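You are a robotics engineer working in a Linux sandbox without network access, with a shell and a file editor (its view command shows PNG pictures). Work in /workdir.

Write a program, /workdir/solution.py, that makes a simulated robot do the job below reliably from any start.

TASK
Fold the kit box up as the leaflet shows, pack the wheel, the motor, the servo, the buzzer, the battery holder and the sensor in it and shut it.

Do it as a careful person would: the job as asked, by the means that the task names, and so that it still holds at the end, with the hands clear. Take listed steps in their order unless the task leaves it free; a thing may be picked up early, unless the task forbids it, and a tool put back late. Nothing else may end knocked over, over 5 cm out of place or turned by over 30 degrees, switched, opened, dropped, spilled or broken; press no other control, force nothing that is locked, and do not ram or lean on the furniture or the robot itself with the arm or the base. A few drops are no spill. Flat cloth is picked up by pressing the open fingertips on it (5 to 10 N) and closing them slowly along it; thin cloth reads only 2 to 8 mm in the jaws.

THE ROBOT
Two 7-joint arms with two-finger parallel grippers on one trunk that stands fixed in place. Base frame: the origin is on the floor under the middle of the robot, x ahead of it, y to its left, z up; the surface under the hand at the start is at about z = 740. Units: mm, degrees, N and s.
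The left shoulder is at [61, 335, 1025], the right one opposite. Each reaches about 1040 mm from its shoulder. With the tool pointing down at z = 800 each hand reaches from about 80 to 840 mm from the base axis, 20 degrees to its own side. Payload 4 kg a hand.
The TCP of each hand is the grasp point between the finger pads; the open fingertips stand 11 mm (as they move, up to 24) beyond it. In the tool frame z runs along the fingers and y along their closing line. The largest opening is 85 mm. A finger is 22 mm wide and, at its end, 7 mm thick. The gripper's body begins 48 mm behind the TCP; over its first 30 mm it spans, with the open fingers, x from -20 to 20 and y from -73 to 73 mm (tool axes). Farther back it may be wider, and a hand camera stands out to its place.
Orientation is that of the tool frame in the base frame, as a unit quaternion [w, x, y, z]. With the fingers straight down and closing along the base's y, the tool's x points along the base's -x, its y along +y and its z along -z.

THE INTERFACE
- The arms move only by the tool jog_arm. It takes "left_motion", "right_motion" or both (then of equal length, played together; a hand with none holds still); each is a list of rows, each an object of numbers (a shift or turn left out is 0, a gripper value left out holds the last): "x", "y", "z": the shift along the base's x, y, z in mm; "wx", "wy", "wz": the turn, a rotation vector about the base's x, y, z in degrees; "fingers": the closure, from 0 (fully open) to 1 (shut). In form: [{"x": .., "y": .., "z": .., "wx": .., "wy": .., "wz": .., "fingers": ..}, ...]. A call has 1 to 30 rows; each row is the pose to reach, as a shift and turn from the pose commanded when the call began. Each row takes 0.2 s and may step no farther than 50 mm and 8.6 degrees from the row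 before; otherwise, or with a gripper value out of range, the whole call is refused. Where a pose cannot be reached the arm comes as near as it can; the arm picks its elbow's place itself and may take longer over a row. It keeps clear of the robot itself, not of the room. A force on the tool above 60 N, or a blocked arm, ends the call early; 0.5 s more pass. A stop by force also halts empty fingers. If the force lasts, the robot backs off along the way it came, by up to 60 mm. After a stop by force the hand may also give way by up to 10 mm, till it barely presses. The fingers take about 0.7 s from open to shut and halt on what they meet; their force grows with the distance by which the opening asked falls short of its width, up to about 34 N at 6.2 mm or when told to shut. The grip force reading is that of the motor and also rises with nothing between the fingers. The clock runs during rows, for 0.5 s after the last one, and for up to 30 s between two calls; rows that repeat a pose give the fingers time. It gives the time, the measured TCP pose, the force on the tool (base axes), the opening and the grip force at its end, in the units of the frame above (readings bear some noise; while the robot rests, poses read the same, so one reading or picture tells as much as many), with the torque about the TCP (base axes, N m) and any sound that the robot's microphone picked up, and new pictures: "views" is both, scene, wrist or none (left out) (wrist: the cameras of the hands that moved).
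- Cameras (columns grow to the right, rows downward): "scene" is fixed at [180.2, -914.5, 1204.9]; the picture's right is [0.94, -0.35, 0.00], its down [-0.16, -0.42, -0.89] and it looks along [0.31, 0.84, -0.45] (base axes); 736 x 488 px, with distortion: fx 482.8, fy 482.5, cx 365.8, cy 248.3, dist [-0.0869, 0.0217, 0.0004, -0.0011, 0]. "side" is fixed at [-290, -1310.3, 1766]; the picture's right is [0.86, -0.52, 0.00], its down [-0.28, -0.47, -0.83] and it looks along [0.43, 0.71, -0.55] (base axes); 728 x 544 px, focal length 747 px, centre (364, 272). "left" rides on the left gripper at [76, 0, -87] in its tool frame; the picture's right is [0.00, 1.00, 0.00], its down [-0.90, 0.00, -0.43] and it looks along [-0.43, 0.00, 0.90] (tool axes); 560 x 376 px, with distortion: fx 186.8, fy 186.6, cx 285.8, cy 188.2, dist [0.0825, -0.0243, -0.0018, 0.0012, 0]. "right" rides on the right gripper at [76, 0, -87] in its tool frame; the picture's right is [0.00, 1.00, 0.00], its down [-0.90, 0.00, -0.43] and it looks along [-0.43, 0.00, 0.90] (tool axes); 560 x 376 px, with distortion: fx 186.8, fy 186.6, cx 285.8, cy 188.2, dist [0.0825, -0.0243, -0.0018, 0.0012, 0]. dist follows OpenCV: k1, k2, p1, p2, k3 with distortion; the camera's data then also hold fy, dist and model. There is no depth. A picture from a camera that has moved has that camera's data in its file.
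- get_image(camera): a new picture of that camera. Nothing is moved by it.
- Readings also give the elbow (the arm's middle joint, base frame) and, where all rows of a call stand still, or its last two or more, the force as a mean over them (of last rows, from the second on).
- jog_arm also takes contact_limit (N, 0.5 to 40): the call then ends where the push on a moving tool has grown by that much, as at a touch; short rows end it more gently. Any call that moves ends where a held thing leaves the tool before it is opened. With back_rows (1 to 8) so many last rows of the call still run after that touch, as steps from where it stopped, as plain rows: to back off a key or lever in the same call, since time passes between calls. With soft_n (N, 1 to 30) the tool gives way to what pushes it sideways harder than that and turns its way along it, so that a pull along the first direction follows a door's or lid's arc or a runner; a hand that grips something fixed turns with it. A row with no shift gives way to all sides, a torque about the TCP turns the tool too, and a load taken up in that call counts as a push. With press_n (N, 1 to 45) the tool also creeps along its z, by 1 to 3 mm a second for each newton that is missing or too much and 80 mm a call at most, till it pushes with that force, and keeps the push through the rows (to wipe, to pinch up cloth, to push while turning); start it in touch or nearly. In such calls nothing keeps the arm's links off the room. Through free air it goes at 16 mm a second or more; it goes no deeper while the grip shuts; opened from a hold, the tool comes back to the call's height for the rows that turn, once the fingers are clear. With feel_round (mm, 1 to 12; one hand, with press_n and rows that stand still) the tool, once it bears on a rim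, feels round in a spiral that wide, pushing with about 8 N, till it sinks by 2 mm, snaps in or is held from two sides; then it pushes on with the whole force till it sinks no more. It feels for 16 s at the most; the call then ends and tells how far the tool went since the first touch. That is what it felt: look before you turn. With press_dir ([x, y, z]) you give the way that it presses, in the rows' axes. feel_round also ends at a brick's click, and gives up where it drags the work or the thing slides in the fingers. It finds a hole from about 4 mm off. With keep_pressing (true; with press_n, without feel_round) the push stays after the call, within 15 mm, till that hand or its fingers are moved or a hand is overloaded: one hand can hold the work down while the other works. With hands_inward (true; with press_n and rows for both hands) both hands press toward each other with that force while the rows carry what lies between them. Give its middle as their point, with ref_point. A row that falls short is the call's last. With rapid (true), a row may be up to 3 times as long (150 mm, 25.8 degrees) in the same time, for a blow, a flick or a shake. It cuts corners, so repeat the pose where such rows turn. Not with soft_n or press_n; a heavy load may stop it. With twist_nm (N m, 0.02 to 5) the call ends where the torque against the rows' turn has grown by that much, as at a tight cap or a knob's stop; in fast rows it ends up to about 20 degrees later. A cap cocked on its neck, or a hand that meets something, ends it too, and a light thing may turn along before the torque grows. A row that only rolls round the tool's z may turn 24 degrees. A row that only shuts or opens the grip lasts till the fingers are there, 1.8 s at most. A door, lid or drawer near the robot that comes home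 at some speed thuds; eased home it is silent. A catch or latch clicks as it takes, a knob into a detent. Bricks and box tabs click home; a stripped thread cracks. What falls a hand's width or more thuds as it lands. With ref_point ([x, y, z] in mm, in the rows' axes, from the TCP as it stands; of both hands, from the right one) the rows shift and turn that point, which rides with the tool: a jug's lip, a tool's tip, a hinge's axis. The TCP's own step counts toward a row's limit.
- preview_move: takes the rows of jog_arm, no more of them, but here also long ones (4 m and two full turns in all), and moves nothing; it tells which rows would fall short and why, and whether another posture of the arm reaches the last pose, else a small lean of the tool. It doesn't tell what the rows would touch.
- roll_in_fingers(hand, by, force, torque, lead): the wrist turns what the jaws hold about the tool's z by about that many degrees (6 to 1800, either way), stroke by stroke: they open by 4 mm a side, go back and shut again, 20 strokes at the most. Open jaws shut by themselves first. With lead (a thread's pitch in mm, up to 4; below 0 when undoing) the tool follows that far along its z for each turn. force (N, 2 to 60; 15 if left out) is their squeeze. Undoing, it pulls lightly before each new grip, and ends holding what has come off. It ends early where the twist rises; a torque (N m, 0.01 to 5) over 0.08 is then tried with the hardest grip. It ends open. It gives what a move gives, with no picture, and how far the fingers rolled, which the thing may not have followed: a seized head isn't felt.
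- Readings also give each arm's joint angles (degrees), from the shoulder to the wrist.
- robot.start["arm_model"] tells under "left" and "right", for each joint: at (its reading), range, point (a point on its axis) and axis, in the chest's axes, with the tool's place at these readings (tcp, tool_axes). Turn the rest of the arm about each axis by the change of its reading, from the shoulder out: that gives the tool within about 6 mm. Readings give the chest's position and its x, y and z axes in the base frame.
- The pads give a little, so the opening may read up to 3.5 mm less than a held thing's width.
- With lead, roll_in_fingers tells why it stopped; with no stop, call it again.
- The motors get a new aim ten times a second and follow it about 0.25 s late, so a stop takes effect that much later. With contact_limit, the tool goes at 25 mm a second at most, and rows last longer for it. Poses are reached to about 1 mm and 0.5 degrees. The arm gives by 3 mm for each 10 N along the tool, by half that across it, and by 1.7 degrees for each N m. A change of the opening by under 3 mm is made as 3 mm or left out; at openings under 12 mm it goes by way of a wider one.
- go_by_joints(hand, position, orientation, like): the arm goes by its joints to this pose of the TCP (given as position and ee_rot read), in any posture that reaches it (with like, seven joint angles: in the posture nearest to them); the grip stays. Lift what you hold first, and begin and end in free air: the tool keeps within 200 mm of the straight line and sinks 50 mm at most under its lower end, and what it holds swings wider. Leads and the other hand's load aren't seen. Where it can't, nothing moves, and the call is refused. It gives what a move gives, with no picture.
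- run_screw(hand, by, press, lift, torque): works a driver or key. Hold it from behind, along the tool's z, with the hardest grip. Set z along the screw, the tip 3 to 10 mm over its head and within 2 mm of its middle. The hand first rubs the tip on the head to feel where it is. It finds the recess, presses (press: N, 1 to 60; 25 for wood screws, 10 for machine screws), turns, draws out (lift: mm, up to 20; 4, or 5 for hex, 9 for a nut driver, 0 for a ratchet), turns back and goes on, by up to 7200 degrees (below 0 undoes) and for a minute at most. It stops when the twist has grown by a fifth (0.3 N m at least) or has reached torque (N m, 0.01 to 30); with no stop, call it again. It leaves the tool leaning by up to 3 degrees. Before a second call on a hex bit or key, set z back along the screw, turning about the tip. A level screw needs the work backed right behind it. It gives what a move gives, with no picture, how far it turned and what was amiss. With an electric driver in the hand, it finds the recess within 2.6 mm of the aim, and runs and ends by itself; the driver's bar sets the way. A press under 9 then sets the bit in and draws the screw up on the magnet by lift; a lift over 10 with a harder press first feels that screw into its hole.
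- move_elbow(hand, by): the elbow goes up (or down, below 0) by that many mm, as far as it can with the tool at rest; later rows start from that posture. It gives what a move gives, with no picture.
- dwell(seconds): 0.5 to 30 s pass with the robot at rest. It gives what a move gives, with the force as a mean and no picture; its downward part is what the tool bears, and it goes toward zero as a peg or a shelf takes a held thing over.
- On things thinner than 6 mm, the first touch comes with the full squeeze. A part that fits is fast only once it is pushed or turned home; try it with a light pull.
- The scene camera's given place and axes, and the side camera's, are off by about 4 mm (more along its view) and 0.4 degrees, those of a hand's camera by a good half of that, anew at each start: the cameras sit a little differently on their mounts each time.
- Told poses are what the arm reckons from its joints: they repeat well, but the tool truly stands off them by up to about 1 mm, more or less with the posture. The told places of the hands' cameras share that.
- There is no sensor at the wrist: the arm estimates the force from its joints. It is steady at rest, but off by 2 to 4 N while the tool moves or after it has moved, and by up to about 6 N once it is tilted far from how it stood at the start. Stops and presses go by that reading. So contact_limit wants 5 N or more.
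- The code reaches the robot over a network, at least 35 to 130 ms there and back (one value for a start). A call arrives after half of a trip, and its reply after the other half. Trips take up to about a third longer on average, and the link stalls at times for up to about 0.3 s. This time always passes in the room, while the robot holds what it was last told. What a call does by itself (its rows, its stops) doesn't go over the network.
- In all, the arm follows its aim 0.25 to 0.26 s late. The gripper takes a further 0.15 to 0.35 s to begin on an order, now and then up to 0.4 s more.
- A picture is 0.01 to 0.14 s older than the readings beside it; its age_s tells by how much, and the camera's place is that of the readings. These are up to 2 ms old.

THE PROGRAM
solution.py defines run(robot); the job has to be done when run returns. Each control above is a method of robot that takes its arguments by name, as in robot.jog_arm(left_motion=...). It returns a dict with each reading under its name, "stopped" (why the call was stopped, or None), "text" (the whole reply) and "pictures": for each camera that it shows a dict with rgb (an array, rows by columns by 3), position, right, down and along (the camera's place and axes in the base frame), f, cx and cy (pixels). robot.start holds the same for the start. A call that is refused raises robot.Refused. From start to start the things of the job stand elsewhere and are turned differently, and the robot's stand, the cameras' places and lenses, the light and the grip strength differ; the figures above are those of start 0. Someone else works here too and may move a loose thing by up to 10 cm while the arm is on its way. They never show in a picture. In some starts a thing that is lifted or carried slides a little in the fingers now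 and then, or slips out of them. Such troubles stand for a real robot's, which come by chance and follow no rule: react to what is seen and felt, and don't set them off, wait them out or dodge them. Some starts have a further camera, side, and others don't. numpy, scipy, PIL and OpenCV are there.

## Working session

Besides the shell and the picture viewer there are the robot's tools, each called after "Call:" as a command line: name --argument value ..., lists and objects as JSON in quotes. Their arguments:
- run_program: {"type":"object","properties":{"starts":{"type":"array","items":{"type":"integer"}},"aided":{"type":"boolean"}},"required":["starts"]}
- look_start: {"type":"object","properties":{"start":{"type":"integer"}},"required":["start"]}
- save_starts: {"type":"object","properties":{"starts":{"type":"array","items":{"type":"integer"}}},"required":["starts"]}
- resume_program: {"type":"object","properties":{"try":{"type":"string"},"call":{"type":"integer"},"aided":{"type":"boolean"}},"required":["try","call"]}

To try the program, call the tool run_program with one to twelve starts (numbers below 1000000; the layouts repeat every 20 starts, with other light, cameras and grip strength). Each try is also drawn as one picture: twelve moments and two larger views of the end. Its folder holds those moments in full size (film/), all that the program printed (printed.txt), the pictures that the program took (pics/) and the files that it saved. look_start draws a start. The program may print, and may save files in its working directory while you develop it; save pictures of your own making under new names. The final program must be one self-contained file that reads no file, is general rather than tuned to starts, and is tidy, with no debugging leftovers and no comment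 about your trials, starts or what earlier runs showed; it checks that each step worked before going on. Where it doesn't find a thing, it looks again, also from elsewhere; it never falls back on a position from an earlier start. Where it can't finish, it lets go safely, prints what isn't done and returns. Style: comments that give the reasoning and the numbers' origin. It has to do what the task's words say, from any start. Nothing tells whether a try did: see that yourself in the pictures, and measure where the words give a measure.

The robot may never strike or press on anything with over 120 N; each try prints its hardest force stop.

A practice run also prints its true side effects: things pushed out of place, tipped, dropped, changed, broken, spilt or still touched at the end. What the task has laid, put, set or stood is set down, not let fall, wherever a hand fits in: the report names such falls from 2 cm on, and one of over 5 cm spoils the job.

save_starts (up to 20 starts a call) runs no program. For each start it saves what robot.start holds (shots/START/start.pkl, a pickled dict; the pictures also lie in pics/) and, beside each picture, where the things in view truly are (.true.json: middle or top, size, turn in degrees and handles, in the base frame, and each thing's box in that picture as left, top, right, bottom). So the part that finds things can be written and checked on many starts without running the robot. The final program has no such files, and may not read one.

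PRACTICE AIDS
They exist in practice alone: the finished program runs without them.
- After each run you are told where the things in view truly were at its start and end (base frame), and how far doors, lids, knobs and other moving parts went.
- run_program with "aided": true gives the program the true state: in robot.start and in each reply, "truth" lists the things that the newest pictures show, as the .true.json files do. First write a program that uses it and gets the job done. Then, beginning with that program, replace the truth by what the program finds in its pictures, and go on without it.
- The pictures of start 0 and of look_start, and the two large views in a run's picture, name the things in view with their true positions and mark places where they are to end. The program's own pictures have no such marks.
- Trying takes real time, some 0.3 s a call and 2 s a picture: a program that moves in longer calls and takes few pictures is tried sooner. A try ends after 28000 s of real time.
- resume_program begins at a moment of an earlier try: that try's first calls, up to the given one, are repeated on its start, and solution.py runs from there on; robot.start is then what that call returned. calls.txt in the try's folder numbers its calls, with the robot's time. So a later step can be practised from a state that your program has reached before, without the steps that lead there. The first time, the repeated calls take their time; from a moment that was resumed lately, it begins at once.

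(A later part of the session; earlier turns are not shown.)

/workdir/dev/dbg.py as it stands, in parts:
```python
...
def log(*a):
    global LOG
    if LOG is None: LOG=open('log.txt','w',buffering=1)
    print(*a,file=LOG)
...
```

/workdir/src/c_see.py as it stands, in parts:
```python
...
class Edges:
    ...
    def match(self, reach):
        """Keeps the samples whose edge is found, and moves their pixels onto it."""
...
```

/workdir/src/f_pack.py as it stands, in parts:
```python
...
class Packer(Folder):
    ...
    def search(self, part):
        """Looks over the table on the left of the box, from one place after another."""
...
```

```bash
cd /workdir; cat > sm <<'E'
#!/usr/bin/env python3
# brief of the logs: only what is unusual
import sys,glob,re
n=sys.argv[1] if len(sys.argv)>1 else sorted(glob.glob('/workdir/runs/*'))[-1].split('/')[-1][:3]
for d in sorted(glob.glob(f'/workdir/runs/{n}*')):
    print('===',d.split('/')[-1]); step=''; last=None; oor=0
    for l in open(d+'/log.txt'):
        l=l.rstrip(); show=True
        if l.startswith('#'):
            step=l.split()[1]; show='finished' in l
        elif l.startswith('  look'):
            m=re.search(r'd\[(.*?)\]',l); dd=list(map(float,m.group(1).split(','))); m=re.search(r'err\[(.*?)\]',l); e=list(map(float,m.group(1).split(','))) if m else [0]*3
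            q=float(re.search(r'q([\d.]+)',l).group(1)); pairs=[(int(a),int(b)) for a,b in re.findall(r'=(-?\d+)/(-?\d+)',l)]; un=re.findall(r'\((\S+) (-?\d+)\)',l)
            usual=dict(top=(88,96),inner=(83,92),flap=(-12,64),lid=(20,34),back=(10,48),front=(20,55)); odd=[k for k,v in un if not(k.startswith('ear') and (-32<=int(v)<=0 or 82<=int(v)<=91) or k in usual and usual[k][0]<=int(v)<=usual[k][1] or k.startswith('wing') and 85<=int(v)<=95)]
            show=max(abs(e[0]),abs(e[1]))>3.5 or abs(e[2])>1.3 or q<.6 or any(abs(a-b)>9 for a,b in pairs) or odd or (max(map(abs,dd[:2]))>6 and step not in('room','far')) or step=='press'
            l=re.sub(r' \((\S+) (-?\d+)\)',lambda m:m.group(0) if m.group(1) in odd else '',l)
        elif l.startswith('  see'):
            m=re.search(r'r\d+ ([\d.]+) .*err\[(.*?)\]',l); show=not m or float(m.group(1))<.6 or max(abs(float(x)) for x in m.group(2).split(','))>5; l=re.sub(r"NONE \{.*'centre': (\[.*?\]).*'tilt': (\d+).*",r'NONE \1 tilt \2',l)
        elif l.startswith('  gap'): show=abs(float(l.split()[2])-dict(bat=34,mot=22,buz=30,sen=22,whe=50,ser=42).get(step[5:],0))>1.5
        elif 'STOP' in l: show=not('held thing' in l and not step.startswith('pack') or 'as much as was asked' in l and re.search(r'row 1[6-9]',l))
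        elif 'out of reach' in l:
            oor+=1; show=last!=step; last=step; l=re.sub(r'out of reach.*?\(row \d+:','OOR',l).replace(' (1 is at the shoulder)','')
        elif 'click, click' in l or 'clicks 2' in l or re.search(r'pinched 9\.[0-5]',l) or re.match(r'0\.[7-9]\d+ ',l): show=False
        if show: print(f'[{step}]',l.strip()[:170])
E
chmod +x sm; ./sm
```

```text
=== 057_start0
[shift] look 181 454,-148,-4.4 d[0.2, -1.2, 0.1] err[-0.1, -1.9, 0.6] q0.83 back=45 lid=27/57
[pinch1] look 220 456,-200,0.0 d[-0.1, -2.9, -0.0] err[0.2, -2.0, 0.0] q0.51 back=43 lid=24 wing+=90/158
[wing-1] look 230 454,-201,1.4 d[-1.9, -1.0, 1.3] err[-1.7, -3.0, 1.4] q0.60 back=44 lid=23 wing-=72/71
[pinch-1] look 245 457,-198,0.4 d[2.5, 3.0, -1.0] err[-0.2, 1.0, 0.4] q0.57 back=44 lid=23 wing-=94/160
[pack-mot] see 298 mot r25 0.77 [564.0, 269.0] g9 err[-5.8, 1.0],1 z9 tilt0
[pack-whe] see 358 whe r280 NONE [654.0, 232.0, 758.0] tilt 0
[pack-whe] STOP 370 stopped in row 9 (left hand): the held thing left the tool; the commanded pose is now the measured one
[pack-whe] gap 371 0.0
[pack-whe] see 375 whe r100 NONE [532.0, 107.0, 749.0] tilt 0
[pack-whe] see 378 whe r280 0.71 [532.0, 113.0] g9 err[-6.1, 1.2],6 z0 tilt0
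[pack-whe] see 381 whe r25 0.56 [530.0, 112.0] g9 err[-5.6, -0.9],50 z0 tilt0
[pack-ser] see 402 ser r25 NONE [621.0, 211.0, 759.0] tilt 0
[pack-ser] see 406 ser r100 NONE [621.0, 211.0, 759.0] tilt 0
[pack-ser] see 427 ser r100 NONE [511.0, -145.0, 753.0] tilt 0
[pack-ser] see 430 ser r280 NONE [511.0, -145.0, 753.0] tilt 0
[pack-ser] see 433 ser r280 NONE [511.0, -145.0, 753.0] tilt 0
[pack-ser] see 436 ser r280 NONE [511.0, -145.0, 753.0] tilt 0
[pack-ser] see 439 ser r280 NONE [511.0, -145.0, 753.0] tilt 0
[pack-ser] see 442 ser r280 NONE [511.0, -145.0, 753.0] tilt 0
[pack-ser] see 445 ser r280 NONE [511.0, -145.0, 753.0] tilt 0
[pack-ser] FAIL ()
[pack-ser] ~^^
[pack-ser] File "solution.py", line 1355, in <lambda>
[pack-ser] S += [("pack-" + p.name[:3], lambda p=p: j.pack(p)) for p in PARTS]
[pack-ser] ~~~~~~^^^
[pack-ser] File "solution.py", line 1320, in pack
[pack-ser] put = self.pick_up(part, self.search(part))
[pack-ser] ~~~~~~~~~~~^^^^^^
[pack-ser] File "solution.py", line 1252, in search
[pack-ser] raise GiveUp(f"the {part.name} isn't to be seen")
[pack-ser] <run_path>.GiveUp: the servo isn't to be seen
[pack-ser] 
=== 057_start1
[far] look 46 442,-141,-9.8 d[-14.7, -4.4, -3.0] err[0.1, 1.3, 0.2] q0.71 side+=73/88
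[far] look 52 442,-141,-9.9 d[-0.0, -0.4, -0.1] err[-1.0, 0.9, 0.1] q0.72 side+=75/88
[near] look 66 445,-142,-8.5 d[3.1, -0.5, 1.4] err[-0.9, 1.4, 0.5] q0.73 side-=84/84 side+=75/88
[shift] look 184 443,-140,-8.0 d[1.0, 1.1, 0.3] err[-1.7, 0.5, 1.0] q0.96 back=45 lid=26/57
[pinch1] look 223 457,-195,0.5 d[-0.5, 0.0, -0.1] err[-1.2, 1.9, 0.5] q0.85 back=39 lid=27 wing+=89/156
[pinch-1] look 247 459,-196,1.7 d[0.8, -0.6, 1.0] err[-1.3, 2.4, 0.7] q0.82 back=41 lid=27 wing-=90/154
[pack-whe] STOP 370 stopped in row 2 (left hand): the held thing left the tool; the commanded pose is now the measured one
[pack-whe] gap 371 0.0
[pack-whe] see 375 whe r100 NONE [461.0, 31.0, 749.0] tilt 0
[pack-ser] see 417 ser r100 NONE [515.0, -144.0, 753.0] tilt 0
[pack-ser] see 420 ser r280 NONE [515.0, -144.0, 753.0] tilt 0
[pack-ser] see 423 ser r280 NONE [515.0, -144.0, 753.0] tilt 0
[pack-ser] see 426 ser r280 NONE [515.0, -144.0, 753.0] tilt 0
[pack-ser] see 429 ser r280 NONE [515.0, -144.0, 753.0] tilt 0
[pack-ser] see 432 ser r280 NONE [515.0, -144.0, 753.0] tilt 0
[pack-ser] look 453 462,-101,8.8 d[3.0, 18.2, 8.6] err[14.2, -79.7, -4.2] q0.13 (back 0) (lid 17)
[shut] look 457 458,-66,13.2 d[-4.1, 34.6, 4.4] err[10.1, -45.1, 0.2] q0.45 back=7 lid=13
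[shut] NOTE 458 the left upper arm leant on something, up to 56 N :
[shut] NOTE 458 hardest press of base, trunk or arm so far : 45 N
[shut] STOP 458 stopped in row 8 (left hand): the arm was blocked (upper arm on something outside); the commanded pose is now
[shut] FAIL  ~~~~~~~~~~~~^^^^^^^^
[shut] File "solution.py", line 909, in hold_front
[shut] self.move("left", pose.raised(60), pose.raised(8))
[shut] ~~~~~~~~~^^^^^^^^^^^^^^^^^^^^^^^^^^^^^^^^^^^^^^^^^
[shut] File "solution.py", line 840, in move
[shut] return self.arms.move({side: [pose.on(self.box) for pose in poses]}, **options)
[shut] ~~~~~~~~~~~~~~^^^^^^^^^^^^^^^^^^^^^^^^^^^^^^^^^^^^^^^^^^^^^^^^^^^^^^^^^^
[shut] File "solution.py", line 688, in move
[shut] raise Blocked(stopped)
[shut] <run_path>.Blocked: stopped in row 8 (left hand): the arm was blocked (upper arm on something outside); the commanded pose is now the measured one
[shut] 
=== 057_start11
[swap] look 86 462,-141,-7.9 d[-0.3, -1.3, -0.0] err[-0.5, -1.4, 0.1] q0.57 side-=86/86 side+=88/86
[frontears] look 108 461,-142,-8.2 d[-0.1, -0.2, -0.3] err[-0.6, -1.6, -0.2] q0.59 side-=86/86 side+=87/87 ear++=86/86 ear-+=88/86
[frontup] look 120 462,-143,-8.2 d[0.6, -1.1, -0.0] err[0.0, -2.7, -0.2] q0.67 front=50/49 inner=2/1 (ear-+ 92) (ear++ 92)
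[frontup] peak 26
[swap2] look 152 461,-143,-8.1 d[-1.7, -0.7, 0.1] err[-1.5, -3.4, -0.1] q0.84 side-=89/89 side+=91/89 (top 86) (inner 93)
[shift] look 171 462,-140,-7.8 d[0.6, 0.6, 0.4] err[-0.8, -0.3, 0.2] q0.88 back=43 lid=28/57
[pinch1] look 210 457,-195,0.3 d[-0.1, -0.0, 0.0] err[-0.4, 0.6, 0.3] q0.65 back=40 lid=29 wing+=89/155
[pinch-1] look 234 458,-196,0.6 d[2.6, 1.9, -0.6] err[-0.2, 1.1, 0.6] q0.62 back=44 lid=23 wing-=91/157
[pack-bat] see 263 bat r280 NONE [644.0, 310.0, 758.0] tilt 0
[pack-mot] gap 295 0.0
[pack-mot] see 299 mot r100 NONE [591.0, 313.0, 760.0] tilt 0
[pack-ser] see 404 ser r100 NONE [511.0, -146.0, 753.0] tilt 0
[pack-ser] see 407 ser r280 NONE [511.0, -146.0, 753.0] tilt 0
[pack-ser] see 410 ser r280 NONE [511.0, -146.0, 753.0] tilt 0
[pack-ser] see 413 ser r280 NONE [511.0, -146.0, 753.0] tilt 0
[pack-ser] see 416 ser r280 NONE [511.0, -146.0, 753.0] tilt 0
[pack-ser] see 419 ser r280 NONE [511.0, -146.0, 753.0] tilt 0
[pack-ser] see 422 ser r280 NONE [511.0, -146.0, 753.0] tilt 0
[pack-ser] FAIL ()
[pack-ser] ~^^
[pack-ser] File "solution.py", line 1355, in <lambda>
[pack-ser] S += [("pack-" + p.name[:3], lambda p=p: j.pack(p)) for p in PARTS]
[pack-ser] ~~~~~~^^^
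[pack-ser] File "solution.py", line 1320, in pack
[pack-ser] put = self.pick_up(part, self.search(part))
[pack-ser] ~~~~~~~~~~~^^^^^^
[pack-ser] File "solution.py", line 1252, in search
[pack-ser] raise GiveUp(f"the {part.name} isn't to be seen")
[pack-ser] <run_path>.GiveUp: the servo isn't to be seen
[pack-ser] 
=== 057_start14
[shift] look 183 451,-131,-0.8 d[0.5, -0.6, 0.1] err[-0.3, -1.5, 0.2] q0.89 back=45 lid=26/57
[pinch1] look 222 455,-197,-0.1 d[-1.4, 0.2, -0.2] err[0.0, 0.3, -0.1] q0.77 back=40 lid=28 wing+=91/156
[pinch-1] look 246 456,-197,0.4 d[2.3, 1.8, 0.1] err[-0.2, 0.4, 0.4] q0.70 back=44 lid=23 wing-=90/155
[pack-ser] see 398 ser r100 NONE [510.0, -146.0, 753.0] tilt 0
[pack-ser] see 401 ser r280 NONE [510.0, -146.0, 753.0] tilt 0
[pack-ser] see 404 ser r280 NONE [510.0, -146.0, 753.0] tilt 0
[pack-ser] see 407 ser r280 NONE [510.0, -146.0, 753.0] tilt 0
[pack-ser] see 410 ser r280 NONE [510.0, -146.0, 753.0] tilt 0
[pack-ser] see 413 ser r280 NONE [510.0, -146.0, 753.0] tilt 0
[pack-ser] see 416 ser r280 0.56 [505.0, -147.0] g3 err[4.7, 0.8],-1 z3 tilt0 in box [49.0, -27.0]
[pack-ser] look 434 456,-101,6.9 d[-0.6, 19.3, 7.2] err[10.9, -77.9, -4.1] q0.16 (back 0) (lid 18)
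[shut] look 438 453,-67,11.5 d[-2.5, 33.5, 4.6] err[8.5, -44.4, 0.5] q0.49 back=7 lid=17
[shut] NOTE 454 the left upper arm leant on something, up to 22 N :
[shut] STOP 454 stopped in row 3 (left hand): the arm was blocked; the commanded pose is now the measured one
[shut] FAIL                                                ~~~~~~~~~~^^
[shut] File "solution.py", line 1199, in shut_lid
[shut] self.move("left", tuck(125, 80), tuck(125, 105))
[shut] ~~~~~~~~~^^^^^^^^^^^^^^^^^^^^^^^^^^^^^^^^^^^^^^^
[shut] File "solution.py", line 840, in move
[shut] return self.arms.move({side: [pose.on(self.box) for pose in poses]}, **options)
[shut] ~~~~~~~~~~~~~~^^^^^^^^^^^^^^^^^^^^^^^^^^^^^^^^^^^^^^^^^^^^^^^^^^^^^^^^^^
[shut] File "solution.py", line 688, in move
[shut] raise Blocked(stopped)
[shut] <run_path>.Blocked: stopped in row 3 (left hand): the arm was blocked; the commanded pose is now the measured one
[shut] 
=== 057_start16
[far] look 46 402,-135,-7.4 d[-13.2, -3.4, -2.9] err[-0.6, -1.2, -0.4] q0.74 side+=78/89
[far] look 52 402,-136,-7.6 d[-0.4, -0.8, -0.2] err[-1.0, -2.0, -0.6] q0.75 side+=73/89
[near] look 66 403,-136,-6.8 d[1.2, -0.1, 0.7] err[-0.8, -1.1, 0.2] q0.76 side-=86/85 side+=73/89
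[roll] peak 29
[shift] look 184 402,-136,-6.5 d[-0.3, -0.3, 0.3] err[-0.8, -1.5, 0.5] q0.94 back=45 lid=27/56
[pinch1] look 223 446,-197,-0.6 d[-1.3, 0.8, -0.3] err[-0.8, 1.1, 0.4] q0.82 back=40 lid=30 wing+=90/158
[pinch-1] look 247 447,-197,-0.1 d[2.0, 3.7, 0.1] err[-0.8, 0.6, -0.1] q0.73 back=43 lid=24 wing-=93/159
[pack-ser] see 399 ser r100 NONE [503.0, -145.0, 753.0] tilt 0
[pack-ser] see 402 ser r280 NONE [503.0, -145.0, 753.0] tilt 0
[pack-ser] see 405 ser r280 NONE [503.0, -145.0, 753.0] tilt 0
[pack-ser] see 408 ser r280 NONE [503.0, -145.0, 753.0] tilt 0
[pack-ser] see 411 ser r280 NONE [503.0, -145.0, 753.0] tilt 0
[pack-ser] see 414 ser r280 NONE [503.0, -145.0, 753.0] tilt 0
[pack-ser] look 435 451,-98,8.1 d[3.6, 21.2, 8.5] err[14.9, -76.9, -3.9] q0.16 (back 0) (lid 12)
[shut] look 439 445,-62,11.9 d[-6.0, 36.1, 3.7] err[8.9, -40.8, -0.1] q0.49 back=4 lid=13
[shut] NOTE 440 the left upper arm leant on something, up to 52 N :
[shut] NOTE 440 hardest press of base, trunk or arm so far : 35 N
[shut] STOP 440 stopped in row 8 (left hand): the arm was blocked (upper arm on something outside); the commanded pose is now
[shut] FAIL  ~~~~~~~~~~~~^^^^^^^^
[shut] File "solution.py", line 909, in hold_front
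[shut] self.move("left", pose.raised(60), pose.raised(8))
[shut] ~~~~~~~~~^^^^^^^^^^^^^^^^^^^^^^^^^^^^^^^^^^^^^^^^^
[shut] File "solution.py", line 840, in move
[shut] return self.arms.move({side: [pose.on(self.box) for pose in poses]}, **options)
[shut] ~~~~~~~~~~~~~~^^^^^^^^^^^^^^^^^^^^^^^^^^^^^^^^^^^^^^^^^^^^^^^^^^^^^^^^^^
[shut] File "solution.py", line 688, in move
[shut] raise Blocked(stopped)
[shut] <run_path>.Blocked: stopped in row 8 (left hand): the arm was blocked (upper arm on something outside); the commanded pose is now the measured one
[shut] 
=== 057_start2
[swap2] look 153 450,-124,-4.6 d[-1.3, -1.2, 0.1] err[0.1, -0.5, -0.6] q0.92 side-=89/89 side+=90/89 (top 86) (inner 93)
[shift] look 172 452,-123,-4.5 d[0.8, 0.8, 0.1] err[1.5, -0.1, -0.5] q0.90 back=44 lid=28/57
[pinch1] look 213 456,-196,0.2 d[-0.9, 0.3, -0.0] err[1.5, 0.8, 0.2] q0.74 back=40 lid=29 wing+=93/158
[pinch-1] look 237 457,-197,0.7 d[2.7, 1.4, 0.2] err[1.2, 0.3, -0.3] q0.68 back=46 lid=22 wing-=88/157
[pack-ser] see 389 ser r100 NONE [511.0, -146.0, 753.0] tilt 0
[pack-ser] see 392 ser r280 NONE [511.0, -146.0, 753.0] tilt 0
[pack-ser] see 395 ser r280 NONE [511.0, -146.0, 753.0] tilt 0
[pack-ser] see 398 ser r280 NONE [511.0, -146.0, 753.0] tilt 0
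[pack-ser] see 401 ser r280 NONE [511.0, -146.0, 753.0] tilt 0
[pack-ser] see 404 ser r280 NONE [511.0, -146.0, 753.0] tilt 0
[pack-ser] see 407 ser r280 NONE [511.0, -146.0, 753.0] tilt 0
[pack-ser] FAIL ()
[pack-ser] ~^^
[pack-ser] File "solution.py", line 1355, in <lambda>
[pack-ser] S += [("pack-" + p.name[:3], lambda p=p: j.pack(p)) for p in PARTS]
[pack-ser] ~~~~~~^^^
[pack-ser] File "solution.py", line 1320, in pack
[pack-ser] put = self.pick_up(part, self.search(part))
[pack-ser] ~~~~~~~~~~~^^^^^^
[pack-ser] File "solution.py", line 1252, in search
[pack-ser] raise GiveUp(f"the {part.name} isn't to be seen")
[pack-ser] <run_path>.GiveUp: the servo isn't to be seen
[pack-ser] 
=== 057_start3
[shift] look 172 462,-135,2.1 d[0.0, 0.6, 0.2] err[-1.1, -0.5, 0.1] q0.85 back=43 lid=28/56
[pinch1] look 212 457,-197,0.4 d[-1.5, 0.4, 0.0] err[-0.9, 0.9, 0.4] q0.68 back=39 lid=28 wing+=90/158
[wing-1] look 222 456,-202,1.2 d[-0.7, -4.6, 0.7] err[-1.5, -3.7, 1.2] q0.65 back=43 lid=24 wing-=70/71
[pinch-1] look 236 458,-198,0.8 d[1.6, 3.3, -0.3] err[-0.9, 0.6, -0.2] q0.68 back=44 lid=23 wing-=95/162
[pack-bat] see 268 bat r25 0.85 [588.0, 248.0] g9 err[6.0, 0.1],1 z9 tilt0
[pack-bat] STOP 271 stopped in row 9 (left hand): the force on the tool changed by as much as was asked; the commanded pose now li
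[pack-bat] see 276 bat r100 NONE [611.0, 274.0, 758.0] tilt 0
[pack-buz] STOP 330 stopped in row 11 (left hand): the held thing left the tool; the commanded pose is now the measured one
[pack-buz] gap 331 0.0
[pack-buz] see 335 buz r100 NONE [470.0, 83.0, 749.0] tilt 0
[pack-buz] STOP 350 stopped in row 16 (left hand): the held thing left the tool; the commanded pose is now the measured one
[pack-ser] see 419 ser r100 NONE [513.0, -144.0, 753.0] tilt 0
[pack-ser] see 422 ser r280 NONE [513.0, -144.0, 753.0] tilt 0
[pack-ser] see 425 ser r280 NONE [513.0, -144.0, 753.0] tilt 0
[pack-ser] see 428 ser r280 NONE [513.0, -144.0, 753.0] tilt 0
[pack-ser] see 431 ser r280 NONE [513.0, -144.0, 753.0] tilt 0
[pack-ser] see 434 ser r280 NONE [513.0, -144.0, 753.0] tilt 0
[pack-ser] see 437 ser r280 NONE [513.0, -144.0, 753.0] tilt 0
[pack-ser] FAIL ()
[pack-ser] ~^^
[pack-ser] File "solution.py", line 1355, in <lambda>
[pack-ser] S += [("pack-" + p.name[:3], lambda p=p: j.pack(p)) for p in PARTS]
[pack-ser] ~~~~~~^^^
[pack-ser] File "solution.py", line 1320, in pack
[pack-ser] put = self.pick_up(part, self.search(part))
[pack-ser] ~~~~~~~~~~~^^^^^^
[pack-ser] File "solution.py", line 1252, in search
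[pack-ser] raise GiveUp(f"the {part.name} isn't to be seen")
[pack-ser] <run_path>.GiveUp: the servo isn't to be seen
[pack-ser] 
=== 057_start8
[shift] look 174 469,-137,0.6 d[-0.5, 0.5, 0.2] err[-0.1, -0.6, -0.4] q0.84 back=42 lid=29/56
[pinch1] look 214 456,-196,-0.3 d[-1.0, 0.3, -0.1] err[-0.2, 0.9, -0.3] q0.60 back=39 lid=28 wing+=93/159
[wing-1] look 224 455,-201,0.2 d[-0.5, -5.0, 0.5] err[-0.7, -4.1, 0.2] q0.58 back=44 lid=23 wing-=94/71
[pinch-1] look 240 456,-197,0.3 d[1.2, 4.5, 0.1] err[-0.5, 0.4, 0.3] q0.71 back=43 lid=23 wing-=95/160
[pack-bat] see 272 bat r25 0.84 [585.0, 205.0] g9 err[5.3, 1.2],0 z9 tilt0
[pack-ser] STOP 383 stopped in row 10 (left hand): the held thing left the tool; the commanded pose is now the measured one
[pack-ser] gap 384 0.0
[pack-ser] see 388 ser r100 NONE [468.0, 83.0, 750.0] tilt 0
[pack-ser] see 391 ser r280 NONE [468.0, 83.0, 750.0] tilt 0
[pack-ser] see 394 ser r280 0.60 [468.0, 97.0] g0 err[1.4, -13.8],0 z0 tilt0
[pack-ser] see 412 ser r100 NONE [511.0, -144.0, 753.0] tilt 0
[pack-ser] see 415 ser r280 NONE [511.0, -144.0, 753.0] tilt 0
[pack-ser] see 418 ser r280 NONE [511.0, -144.0, 753.0] tilt 0
[pack-ser] see 421 ser r280 NONE [511.0, -144.0, 753.0] tilt 0
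[pack-ser] see 424 ser r280 NONE [511.0, -144.0, 753.0] tilt 0
[pack-ser] see 427 ser r280 NONE [511.0, -144.0, 753.0] tilt 0
[pack-ser] see 430 ser r280 NONE [511.0, -144.0, 753.0] tilt 0
[pack-ser] FAIL ()
[pack-ser] ~^^
[pack-ser] File "solution.py", line 1355, in <lambda>
[pack-ser] S += [("pack-" + p.name[:3], lambda p=p: j.pack(p)) for p in PARTS]
[pack-ser] ~~~~~~^^^
[pack-ser] File "solution.py", line 1320, in pack
[pack-ser] put = self.pick_up(part, self.search(part))
[pack-ser] ~~~~~~~~~~~^^^^^^
[pack-ser] File "solution.py", line 1252, in search
[pack-ser] raise GiveUp(f"the {part.name} isn't to be seen")
[pack-ser] <run_path>.GiveUp: the servo isn't to be seen
[pack-ser] 
```

```bash
cd /workdir && ls && wc -l src/* && cat src/a_base.py src/b_box.py
```

```text
__pycache__
dev
lg
mk
mkd
pics
runs
shots
sm
solution.py
src
start0
v
   58 src/a_base.py
  121 src/b_box.py
  240 src/c_see.py
  131 src/d_parts.py
  216 src/e_arm.py
  453 src/f_fold.py
  109 src/f_pack.py
   30 src/g_run.py
 1358 total
"""Folds the kit box as its leaflet shows, packs the six parts and shuts the lid.

Units are mm, degrees, N and s.  Most poses are given in the box frame: its origin is on the
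table under the middle of the box's floor, Y points to the front wall (the one that rolls over),
X to the far side and Z up.
"""
import re

import cv2
import numpy as np
from scipy import ndimage
from scipy.spatial.transform import Rotation

HANDS = ("left", "right")
TABLE = 740.0  # the table's height, from the task
EX, EY, EZ = np.eye(3)


class GiveUp(Exception):
    """The job can't go on safely."""


# ---------------------------------------------------------------------------- geometry

def vec(*values):
    return np.array(values, float)


def unit(v):
    return v / np.linalg.norm(v, axis=-1, keepdims=True)


def sin(angle):
    return np.sin(np.radians(angle))


def cos(angle):
    return np.cos(np.radians(angle))


def wrap(angle, period=360):
    return (angle + period / 2) % period - period / 2


def turn(axis, angle):
    """The matrix of a turn about a unit axis."""
    k = np.array([[0, -axis[2], axis[1]], [axis[2], 0, -axis[0]], [-axis[1], axis[0], 0]])
    return np.eye(3) + sin(angle) * k + (1 - cos(angle)) * k @ k


def from_rotvec(rotvec):
    return Rotation.from_rotvec(rotvec, degrees=True).as_matrix()


def to_rotvec(matrix):
    return Rotation.from_matrix(matrix).as_rotvec(degrees=True)


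# ---------------------------------------------------------------------------- the box

HALF = 1.5  # half the card's thickness; the hinges lie at this height
WALL = 53.5  # a wall's height between its hinges
LID = 172.0  # the lid's depth between its hinges


def both_halves(half):
    return half + [(-x, y) for x, y in reversed(half)]


def cutting_pattern():
    """Each panel's parent, a point on its hinge, its way out from there and its flat outline.

    The sizes are measured on rectified pictures of the flat blank.
    """
    panels = {
        "floor": (None, None, None, both_halves([(96.5, -91.5), (96.5, 91.5)])),
        "front": ("floor", (0, 91.5), EY, both_halves([(96.5, 91.5), (96.5, 145)])),
        "top": ("front", (0, 145), EY, both_halves([(94, 145), (94, 151.5)])),
        "inner": ("top", (0, 151.5), EY, both_halves([(94, 151.5), (91, 203)])),
        "back": ("floor", (0, -91.5), -EY, both_halves([(96.5, -145), (96.5, -91.5)])),
        "lid": ("back", (0, -145), -EY, both_halves([(92, -317), (92, -145)])),
        "flap": ("lid", (0, -317), -EY, both_halves([(75.5, -361.5), (86.5, -317)])),
    }
    for s in (-1, 1):
        def mirrored(points, e=1):
            return [(s * x, e * y) for x, y in points]
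        panels["side", s] = ("floor", (s * 96.5, 0), s * EX, mirrored(
            [(96.5, -88), (149.3, -88), (149.3, 88), (96.5, 88)]))
        for e in (-1, 1):
            panels["ear", s, e] = (("side", s), (0, e * 88), e * EY, mirrored(
                [(99.5, 88), (147.5, 88), (147.5, 129.5), (137.5, 148), (99.5, 148)], e))
        panels["wing", s] = ("lid", (s * 92, 0), s * EX, mirrored(
            [(92, -150), (105, -155), (117, -166), (127, -181), (136.5, -200), (136.5, -294.5),
             (92, -309.5)]))
    return panels


PANELS = cutting_pattern()
HINGES = [name for name in PANELS if name != "floor"]


class Box:
    """The box's place (x, y, z, yaw) and the angle of each hinge, 0 being flat."""

    def __init__(self, x, y, yaw):
        self.values = {"x": x, "y": y, "z": TABLE, "yaw": yaw, **dict.fromkeys(HINGES, 0.0)}

    def __getitem__(self, key):
        return self.values[key]

    def changed(self, changes):
        box = Box(0, 0, 0)
        box.values = {**self.values, **changes}
        return box

    @property
    def origin(self):
        return vec(self["x"], self["y"], self["z"])

    @property
    def axes(self):
        return turn(EZ, self["yaw"])

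    def frames(self):
        """For each panel, the turn and shift that take its flat mid-plane to the base frame."""
        frames = {"floor": (self.axes, self.origin + HALF * EZ)}
        for name in HINGES:
            parent, hinge, out, _ = PANELS[name]
            r, t = frames[parent]
            fold, hinge = turn(vec(out[1], -out[0], 0), self[name]), vec(*hinge, 0)
            frames[name] = (r @ fold, t + r @ (hinge - fold @ hinge))
        return frames


def panel_sides(name):
    """Yields the ends and the outward normal of each side of a panel's outline."""
    corners = np.array([(*p, 0) for p in PANELS[name][3]], float)
    for a, b in zip(corners, np.roll(corners, -1, 0)):
        out = unit(np.cross(b - a, EZ))
        yield a, b, out * np.sign(out @ (a - corners.mean(0)))


def panel_faces(name):
    """The panel as a convex slab: the normals and offsets of its faces."""
    faces = [(out, out @ a) for a, _, out in panel_sides(name)] + [(EZ, HALF), (-EZ, HALF)]
    return np.array([n for n, _ in faces]), np.array([d for _, d in faces])


def edge_samples():
    """Points 7 mm apart on every panel's outline, with what is known of each."""
    rows = []
    for index, name in enumerate(PANELS):
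        for a, b, out in panel_sides(name):
            length = np.linalg.norm(b - a)
            own_hinge = name != "floor" and out @ PANELS[name][2] < -0.99 and abs(
                out @ (a - vec(*PANELS[name][1], 0))) < 0.1
            count = int(length // 7) if length > 12 else 0
            for k in range(count):
                rows.append((index, a + (b - a) * (k + 0.5) / count, unit(b - a), out, own_hinge))
    return [np.array(column) for column in zip(*rows)]


FACES = {name: panel_faces(name) for name in PANELS}
EDGE_PANEL, EDGE_POINT, EDGE_ALONG, EDGE_OUT, EDGE_IS_HINGE = edge_samples()


def first_hit(frames, eye, points):
    """How far from the eye the ray towards each point first meets the box (inf if never)."""
    rays, nearest = unit(points - eye), np.full(len(points), np.inf)
    for name, (r, t) in frames.items():
        normals, offsets = FACES[name]
        slope = rays @ r @ normals.T + 1e-12
        reach = (offsets - normals @ ((eye - t) @ r)) / slope
        enter = np.where(slope < 0, reach, 0).max(1)
        leave = np.where(slope > 0, reach, np.inf).min(1)
        nearest = np.minimum(nearest, np.where(enter < leave, enter, np.inf))
    return nearest
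```

```bash
cd /workdir && cat src/c_see.py
```

```text
# ---------------------------------------------------------------------------- seeing the box

class View:
    """One picture, with the two measures that the box's edges are found by."""

    def __init__(self, camera, picture):
        self.camera, self.picture = camera, picture
        self.rgb = cv2.GaussianBlur(np.asarray(picture["rgb"], np.float32), (0, 0), 0.6)
        total = self.rgb.sum(2)
        # Brown card is much redder than the grey table, in shade as in light.
        self.brown = (self.rgb[..., 0] - self.rgb[..., 2]) / (total + 20)
        self.light = np.log(total + 20)

    def mounted(self, mount):
        """The camera's place and axes, corrected by a turn and a shift in its own axes."""
        axes = np.array([self.picture[k] for k in ("right", "down", "along")], float).T
        return vec(*self.picture["position"]) + axes @ mount[3:], axes @ from_rotvec(mount[:3])

    def project(self, points, mount):
        """Pixels of base-frame points; those outside the lens model's range lie far off."""
        eye, axes = self.mounted(mount)
        pic, p = self.picture, (points - eye) @ axes
        depth = np.maximum(p[..., 2], 1)
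        x, y = p[..., 0] / depth, p[..., 1] / depth
        r2 = x * x + y * y
        k1, k2, p1, p2, k3 = pic.get("dist", np.zeros(5))
        scale = 1 + k1 * r2 + k2 * r2 ** 2 + k3 * r2 ** 3
        u = pic["f"] * (x * scale + 2 * p1 * x * y + p2 * (r2 + 2 * x * x)) + pic["cx"]
        v = pic.get("fy", pic["f"]) * (y * scale + p1 * (r2 + 2 * y * y) + 2 * p2 * x * y)
        return np.where((r2 < 3.3)[..., None], np.stack([u, v + pic["cy"]], -1), -1e4)

    def holds(self, pixels, border=3):
        rows, columns = self.light.shape
        return ((pixels > border) & (pixels < vec(columns, rows) - 1 - border)).all(-1)


def sample(image, pixels):
    pixels = pixels.astype(np.float32)
    return cv2.remap(image, pixels[..., 0], pixels[..., 1], cv2.INTER_LINEAR,
                     borderMode=cv2.BORDER_REPLICATE)


DARK = np.log(150)  # on the scale of View.light
OUTLINE, CREASE, OVERLAP = range(3)  # card against the room, a flat crease, card against card


class Edges:
    """Those edge samples of a box in a supposed state that one view ought to show."""

    def __init__(self, box, view, mount, panels=None):
        frames, (eye, _) = box.frames(), view.mounted(mount)
        names = list(PANELS)
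        keep = np.isin(EDGE_PANEL, [names.index(name) for name in panels or names])
        self.view, self.panel, self.local = view, EDGE_PANEL[keep], EDGE_POINT[keep]
        r = np.array([r for r, _ in frames.values()])[self.panel]
        along, out = (np.einsum("nij,nj->ni", r, d[keep]) for d in (EDGE_ALONG, EDGE_OUT))
        ray = self.place(frames) - eye
        aside = unit(np.cross(along, ray))
        aside *= np.sign((aside * out).sum(1))[:, None]
        flat = np.array([abs(box.values.get(name, 0)) < 12 for name in names])[self.panel]
        crease = EDGE_IS_HINGE[keep] & flat & ((ray * r[:, :, 2]).sum(1) < 0)
        # Of a cut edge's two arrises, the one farther out in the picture bounds the card.
        face = np.where(crease, 1, np.sign((aside * r[:, :, 2]).sum(1)))
        self.local = self.local + np.outer(face, HALF * EZ)
        points = self.place(frames)
        distance = np.linalg.norm(points - eye, axis=1)
        pixel = distance[:, None] / view.picture["f"]
        seen = first_hit(frames, eye, points - 0.5 * aside) > distance - 8
        behind = np.minimum(*(first_hit(frames, eye, points + k * pixel * aside) for k in (1, 5)))
        self.kind = np.where(crease, CREASE, np.where(np.isinf(behind), OUTLINE, OVERLAP))
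        self.pixels = view.project(points, mount)
        tangent = unit(view.project(points + along, mount) - self.pixels + 1e-9)
        normal = tangent[:, ::-1] * vec(1, -1)
        outward = view.project(points + aside, mount) - self.pixels
        self.normal = normal * np.sign((normal * outward).sum(1))[:, None]
        # The fingers are black, and so is card in their shade: next to black, nothing can be told.
        beside = self.pixels[:, None] + vec(-3, 3)[:, None] * self.normal[:, None]
        lit = sample(view.light, beside).min(1) > DARK
        self.select(seen & lit & view.holds(self.pixels) & (crease | (behind > distance + 12)))

    def select(self, keep):
        for key in ("panel", "local", "kind", "pixels", "normal"):
            setattr(self, key, getattr(self, key)[keep])

    def place(self, frames):
        r, t = (np.array(part)[self.panel] for part in zip(*frames.values()))
        return np.einsum("nij,nj->ni", r, self.local) + t

    def responses(self, reach):
        """How much the picture looks like each edge, at every half pixel within reach.

        About 1 for a clear edge.
        """
        steps = np.arange(-2 * reach - 6, 2 * reach + 7) / 2
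        line = self.pixels[:, None] + steps[:, None] * self.normal[:, None]
        tangent = (self.normal[:, ::-1] * vec(1, -1))[:, None]
        brown, light = (np.mean([sample(image, line + k * tangent) for k in (-2, -1, 0, 1, 2)], 0)
                        for image in (self.view.brown, self.view.light))

        def at(profile, k):
            return profile[:, 6 + k:profile.shape[1] - 6 + k]
        by_kind = [(at(brown, -2) - at(brown, 2)) / 0.07,
                   (np.minimum(at(light, -6), at(light, 6))
                    - (at(light, -1) + at(light, 0) + at(light, 1)) / 3) / 0.04,
                   abs(at(light, -2) - at(light, 2)) / 0.10]
        card = at(brown, -6) > 0.10
        unhidden = np.minimum(at(light, -6), at(light, 6)) > DARK
        return np.choose(self.kind[:, None], by_kind) * (card & unhidden)

    def match(self, reach):
        """Keeps the samples whose edge is found, and moves their pixels onto it."""
        if not len(self.kind):
            return
        response = self.responses(reach)
        steps = np.arange(-2 * reach, 2 * reach + 1) / 2
        best = (response * (1 - 0.4 * (steps / reach) ** 2)).argmax(1).clip(1, len(steps) - 2)
        a, b, c = (response[np.arange(len(best)), best + k] for k in (-1, 0, 1))
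        peak = steps[best] + ((a - c) / np.minimum(a - 2 * b + c, -1e-6) / 4).clip(-0.5, 0.5)
        self.pixels = self.pixels + peak[:, None] * self.normal
        self.select((b > 0.5) & (np.minimum(a, c) > 0) & (b > 0.9 * np.maximum(a, c)))


def fit_box(box, views, mounts, free, reaches=(8, 5, 3, 2, 2), calibrate=()):
    """Fits the box's edges to the views by reweighted least squares.

    `free` gives each value that may change with how far it may be off; the mounts of the cameras
    in `calibrate` are fitted too.  Returns the box, the mounts and the share of outline found.
    """
    keys = list(free)
    # By the task's figures a hand camera sits off by about 0.25 degrees and 2.5 mm.
    spread = np.concatenate([list(free.values())] + [[0.3] * 3 + [3.0] * 3] * len(calibrate))
    prior = np.concatenate([[box[key] for key in keys]] + [np.zeros(6)] * len(calibrate))
    x = np.concatenate([prior[:len(keys)]] + [mounts[camera] for camera in calibrate])

    def unpack(x):
        fitted = dict(zip(calibrate, x[len(keys):].reshape(-1, 6)))
        return box.changed(dict(zip(keys, x))), {**mounts, **fitted}

    def misses(x, edges):
        state, mount = unpack(x)
        frames = state.frames()
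        return np.concatenate([((e.view.project(e.place(frames), mount[e.view.camera]) - e.pixels)
                                * e.normal).sum(1) for e in edges])

    for reach in reaches:
        state, mount = unpack(x)
        edges = [Edges(state, view, mount[view.camera]) for view in views]
        expected = sum((e.kind != OVERLAP).sum() for e in edges)
        for e in edges:
            e.match(reach)
        kinds = np.concatenate([e.kind for e in edges])
        miss = misses(x, edges)
        slope = np.array([(misses(x + d, edges) - miss) * 100 for d in np.eye(len(x)) / 100]).T
        step = np.zeros(len(x))
        for scale in np.geomspace(reach, max(0.7, reach / 4), 6):
            # Neighbouring samples err alike, so each counts as good to 1 px (2 px on card).
            weight = np.where(kinds == OVERLAP, 0.25, 1) / (1 + ((miss + slope @ step) / scale) ** 2) ** 2
            step = -np.linalg.solve(slope.T * weight @ slope + np.diag(spread ** -2.0),
                                    slope.T @ (weight * miss) + (x - prior) / spread ** 2)
        x = x + step
    found = ((abs(miss + slope @ step) < 1.2) & (kinds != OVERLAP)).sum()
    return (*unpack(x), found / max(expected, 1))


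def family(name):
    """A panel and all that hangs on it."""
    return [name] + [kin for child in HINGES if PANELS[child][0] == name for kin in family(child)]


def likeness(box, views, mounts, panels=None, reach=1):
    """Edges that show count for a supposed state of the box, and missing ones against it."""
    total = 0.0
    for view in views:
        edges = Edges(box, view, mounts[view.camera], panels)
        if len(edges.kind):
            response = edges.responses(reach)
            told = (response != 0).any(1) | (edges.kind != OVERLAP)
            total += (response.max(1).clip(0, 1) - 0.5)[told].sum()
    return total


def search_near(box, views, mounts):
    """The likeliest place of a box that has shifted by up to 30 mm and turned by up to 8 degrees."""
    shifts = np.arange(-30, 31, 10)
    places = [box.changed({"x": box["x"] + x, "y": box["y"] + y, "yaw": box["yaw"] + yaw})
              for x in shifts for y in shifts for yaw in (-6, -3, 0, 3, 6)]
    return max(places, key=lambda place: likeness(place, views, mounts, reach=5))


# A map of the table: the base-frame x and y of cells 4 mm wide.
CELL = 4.0
MAP_X, MAP_Y = np.meshgrid(np.arange(0, 1000, CELL), np.arange(-800, 600, CELL))


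def brown_map(views, mounts):
    """For each cell, from -1 (bare table) to 1 (card or wood); 0 where it isn't seen."""
    cells = np.stack([MAP_X, MAP_Y, np.full(MAP_X.shape, TABLE + 2 * HALF)], -1)
    votes = np.zeros(MAP_X.shape, np.float32)
    for view in views:
        pixels = view.project(cells, mounts[view.camera])
        brown = sample(view.brown, pixels)
        seen = view.holds(pixels) & (sample(view.light, pixels) > np.log(120))
        # The table and the card are the two commonest colours: part them half way.
        middle = np.mean(np.percentile(brown[seen], [25, 92]))
        votes += np.tanh((brown - middle) / 0.03) * seen
    return votes.clip(-1, 1)


def blank_shape(yaw, middle, size):
    """The flat blank drawn in cells, with the middle of its floor at `middle`."""
    shape = np.zeros(size, np.uint8)
    for *_, outline in PANELS.values():
        corners = np.array(outline) @ turn(EZ, yaw)[:2, :2].T / CELL + middle
        cv2.fillPoly(shape, [np.round(corners).astype(np.int32)], 1)
    return shape


def find_blank(views, mounts):
    """Roughly finds the flat blank: a brown patch of its shape, with a margin that isn't brown."""
    votes, square = brown_map(views, mounts), np.ones((11, 11), np.uint8)
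    best = (-np.inf, None)
    for yaw in np.arange(-45, 46, 2.0):
        shape = blank_shape(yaw, 110, (221, 221))
        rim = 2.0 * shape - 0.7 * cv2.erode(shape, square) - cv2.dilate(shape, square)
        score = cv2.filter2D(votes, -1, rim, borderType=cv2.BORDER_CONSTANT)
        if score.max() > best[0]:
            cell = np.unravel_index(score.argmax(), score.shape)
            best = (score.max(), Box(MAP_X[cell], MAP_Y[cell], yaw))
    return best[1]


def board_edge(box, views, mounts, x):
    """The y at which the parts' board begins, in the lane of the front fingers at this x."""
    middle = vec(box["x"] - MAP_X[0, 0], box["y"] - MAP_Y[0, 0]) / CELL
    blank = cv2.dilate(blank_shape(box["yaw"], middle, MAP_X.shape), np.ones((5, 5), np.uint8))
    wood = ndimage.binary_opening((brown_map(views, mounts) > 0.3) & (blank == 0), np.ones((2, 2)))
    lane = wood & (abs(MAP_X - x) < 90) & (MAP_Y > box["y"] + 100)
    return MAP_Y[lane].min() if lane.any() else np.inf
```

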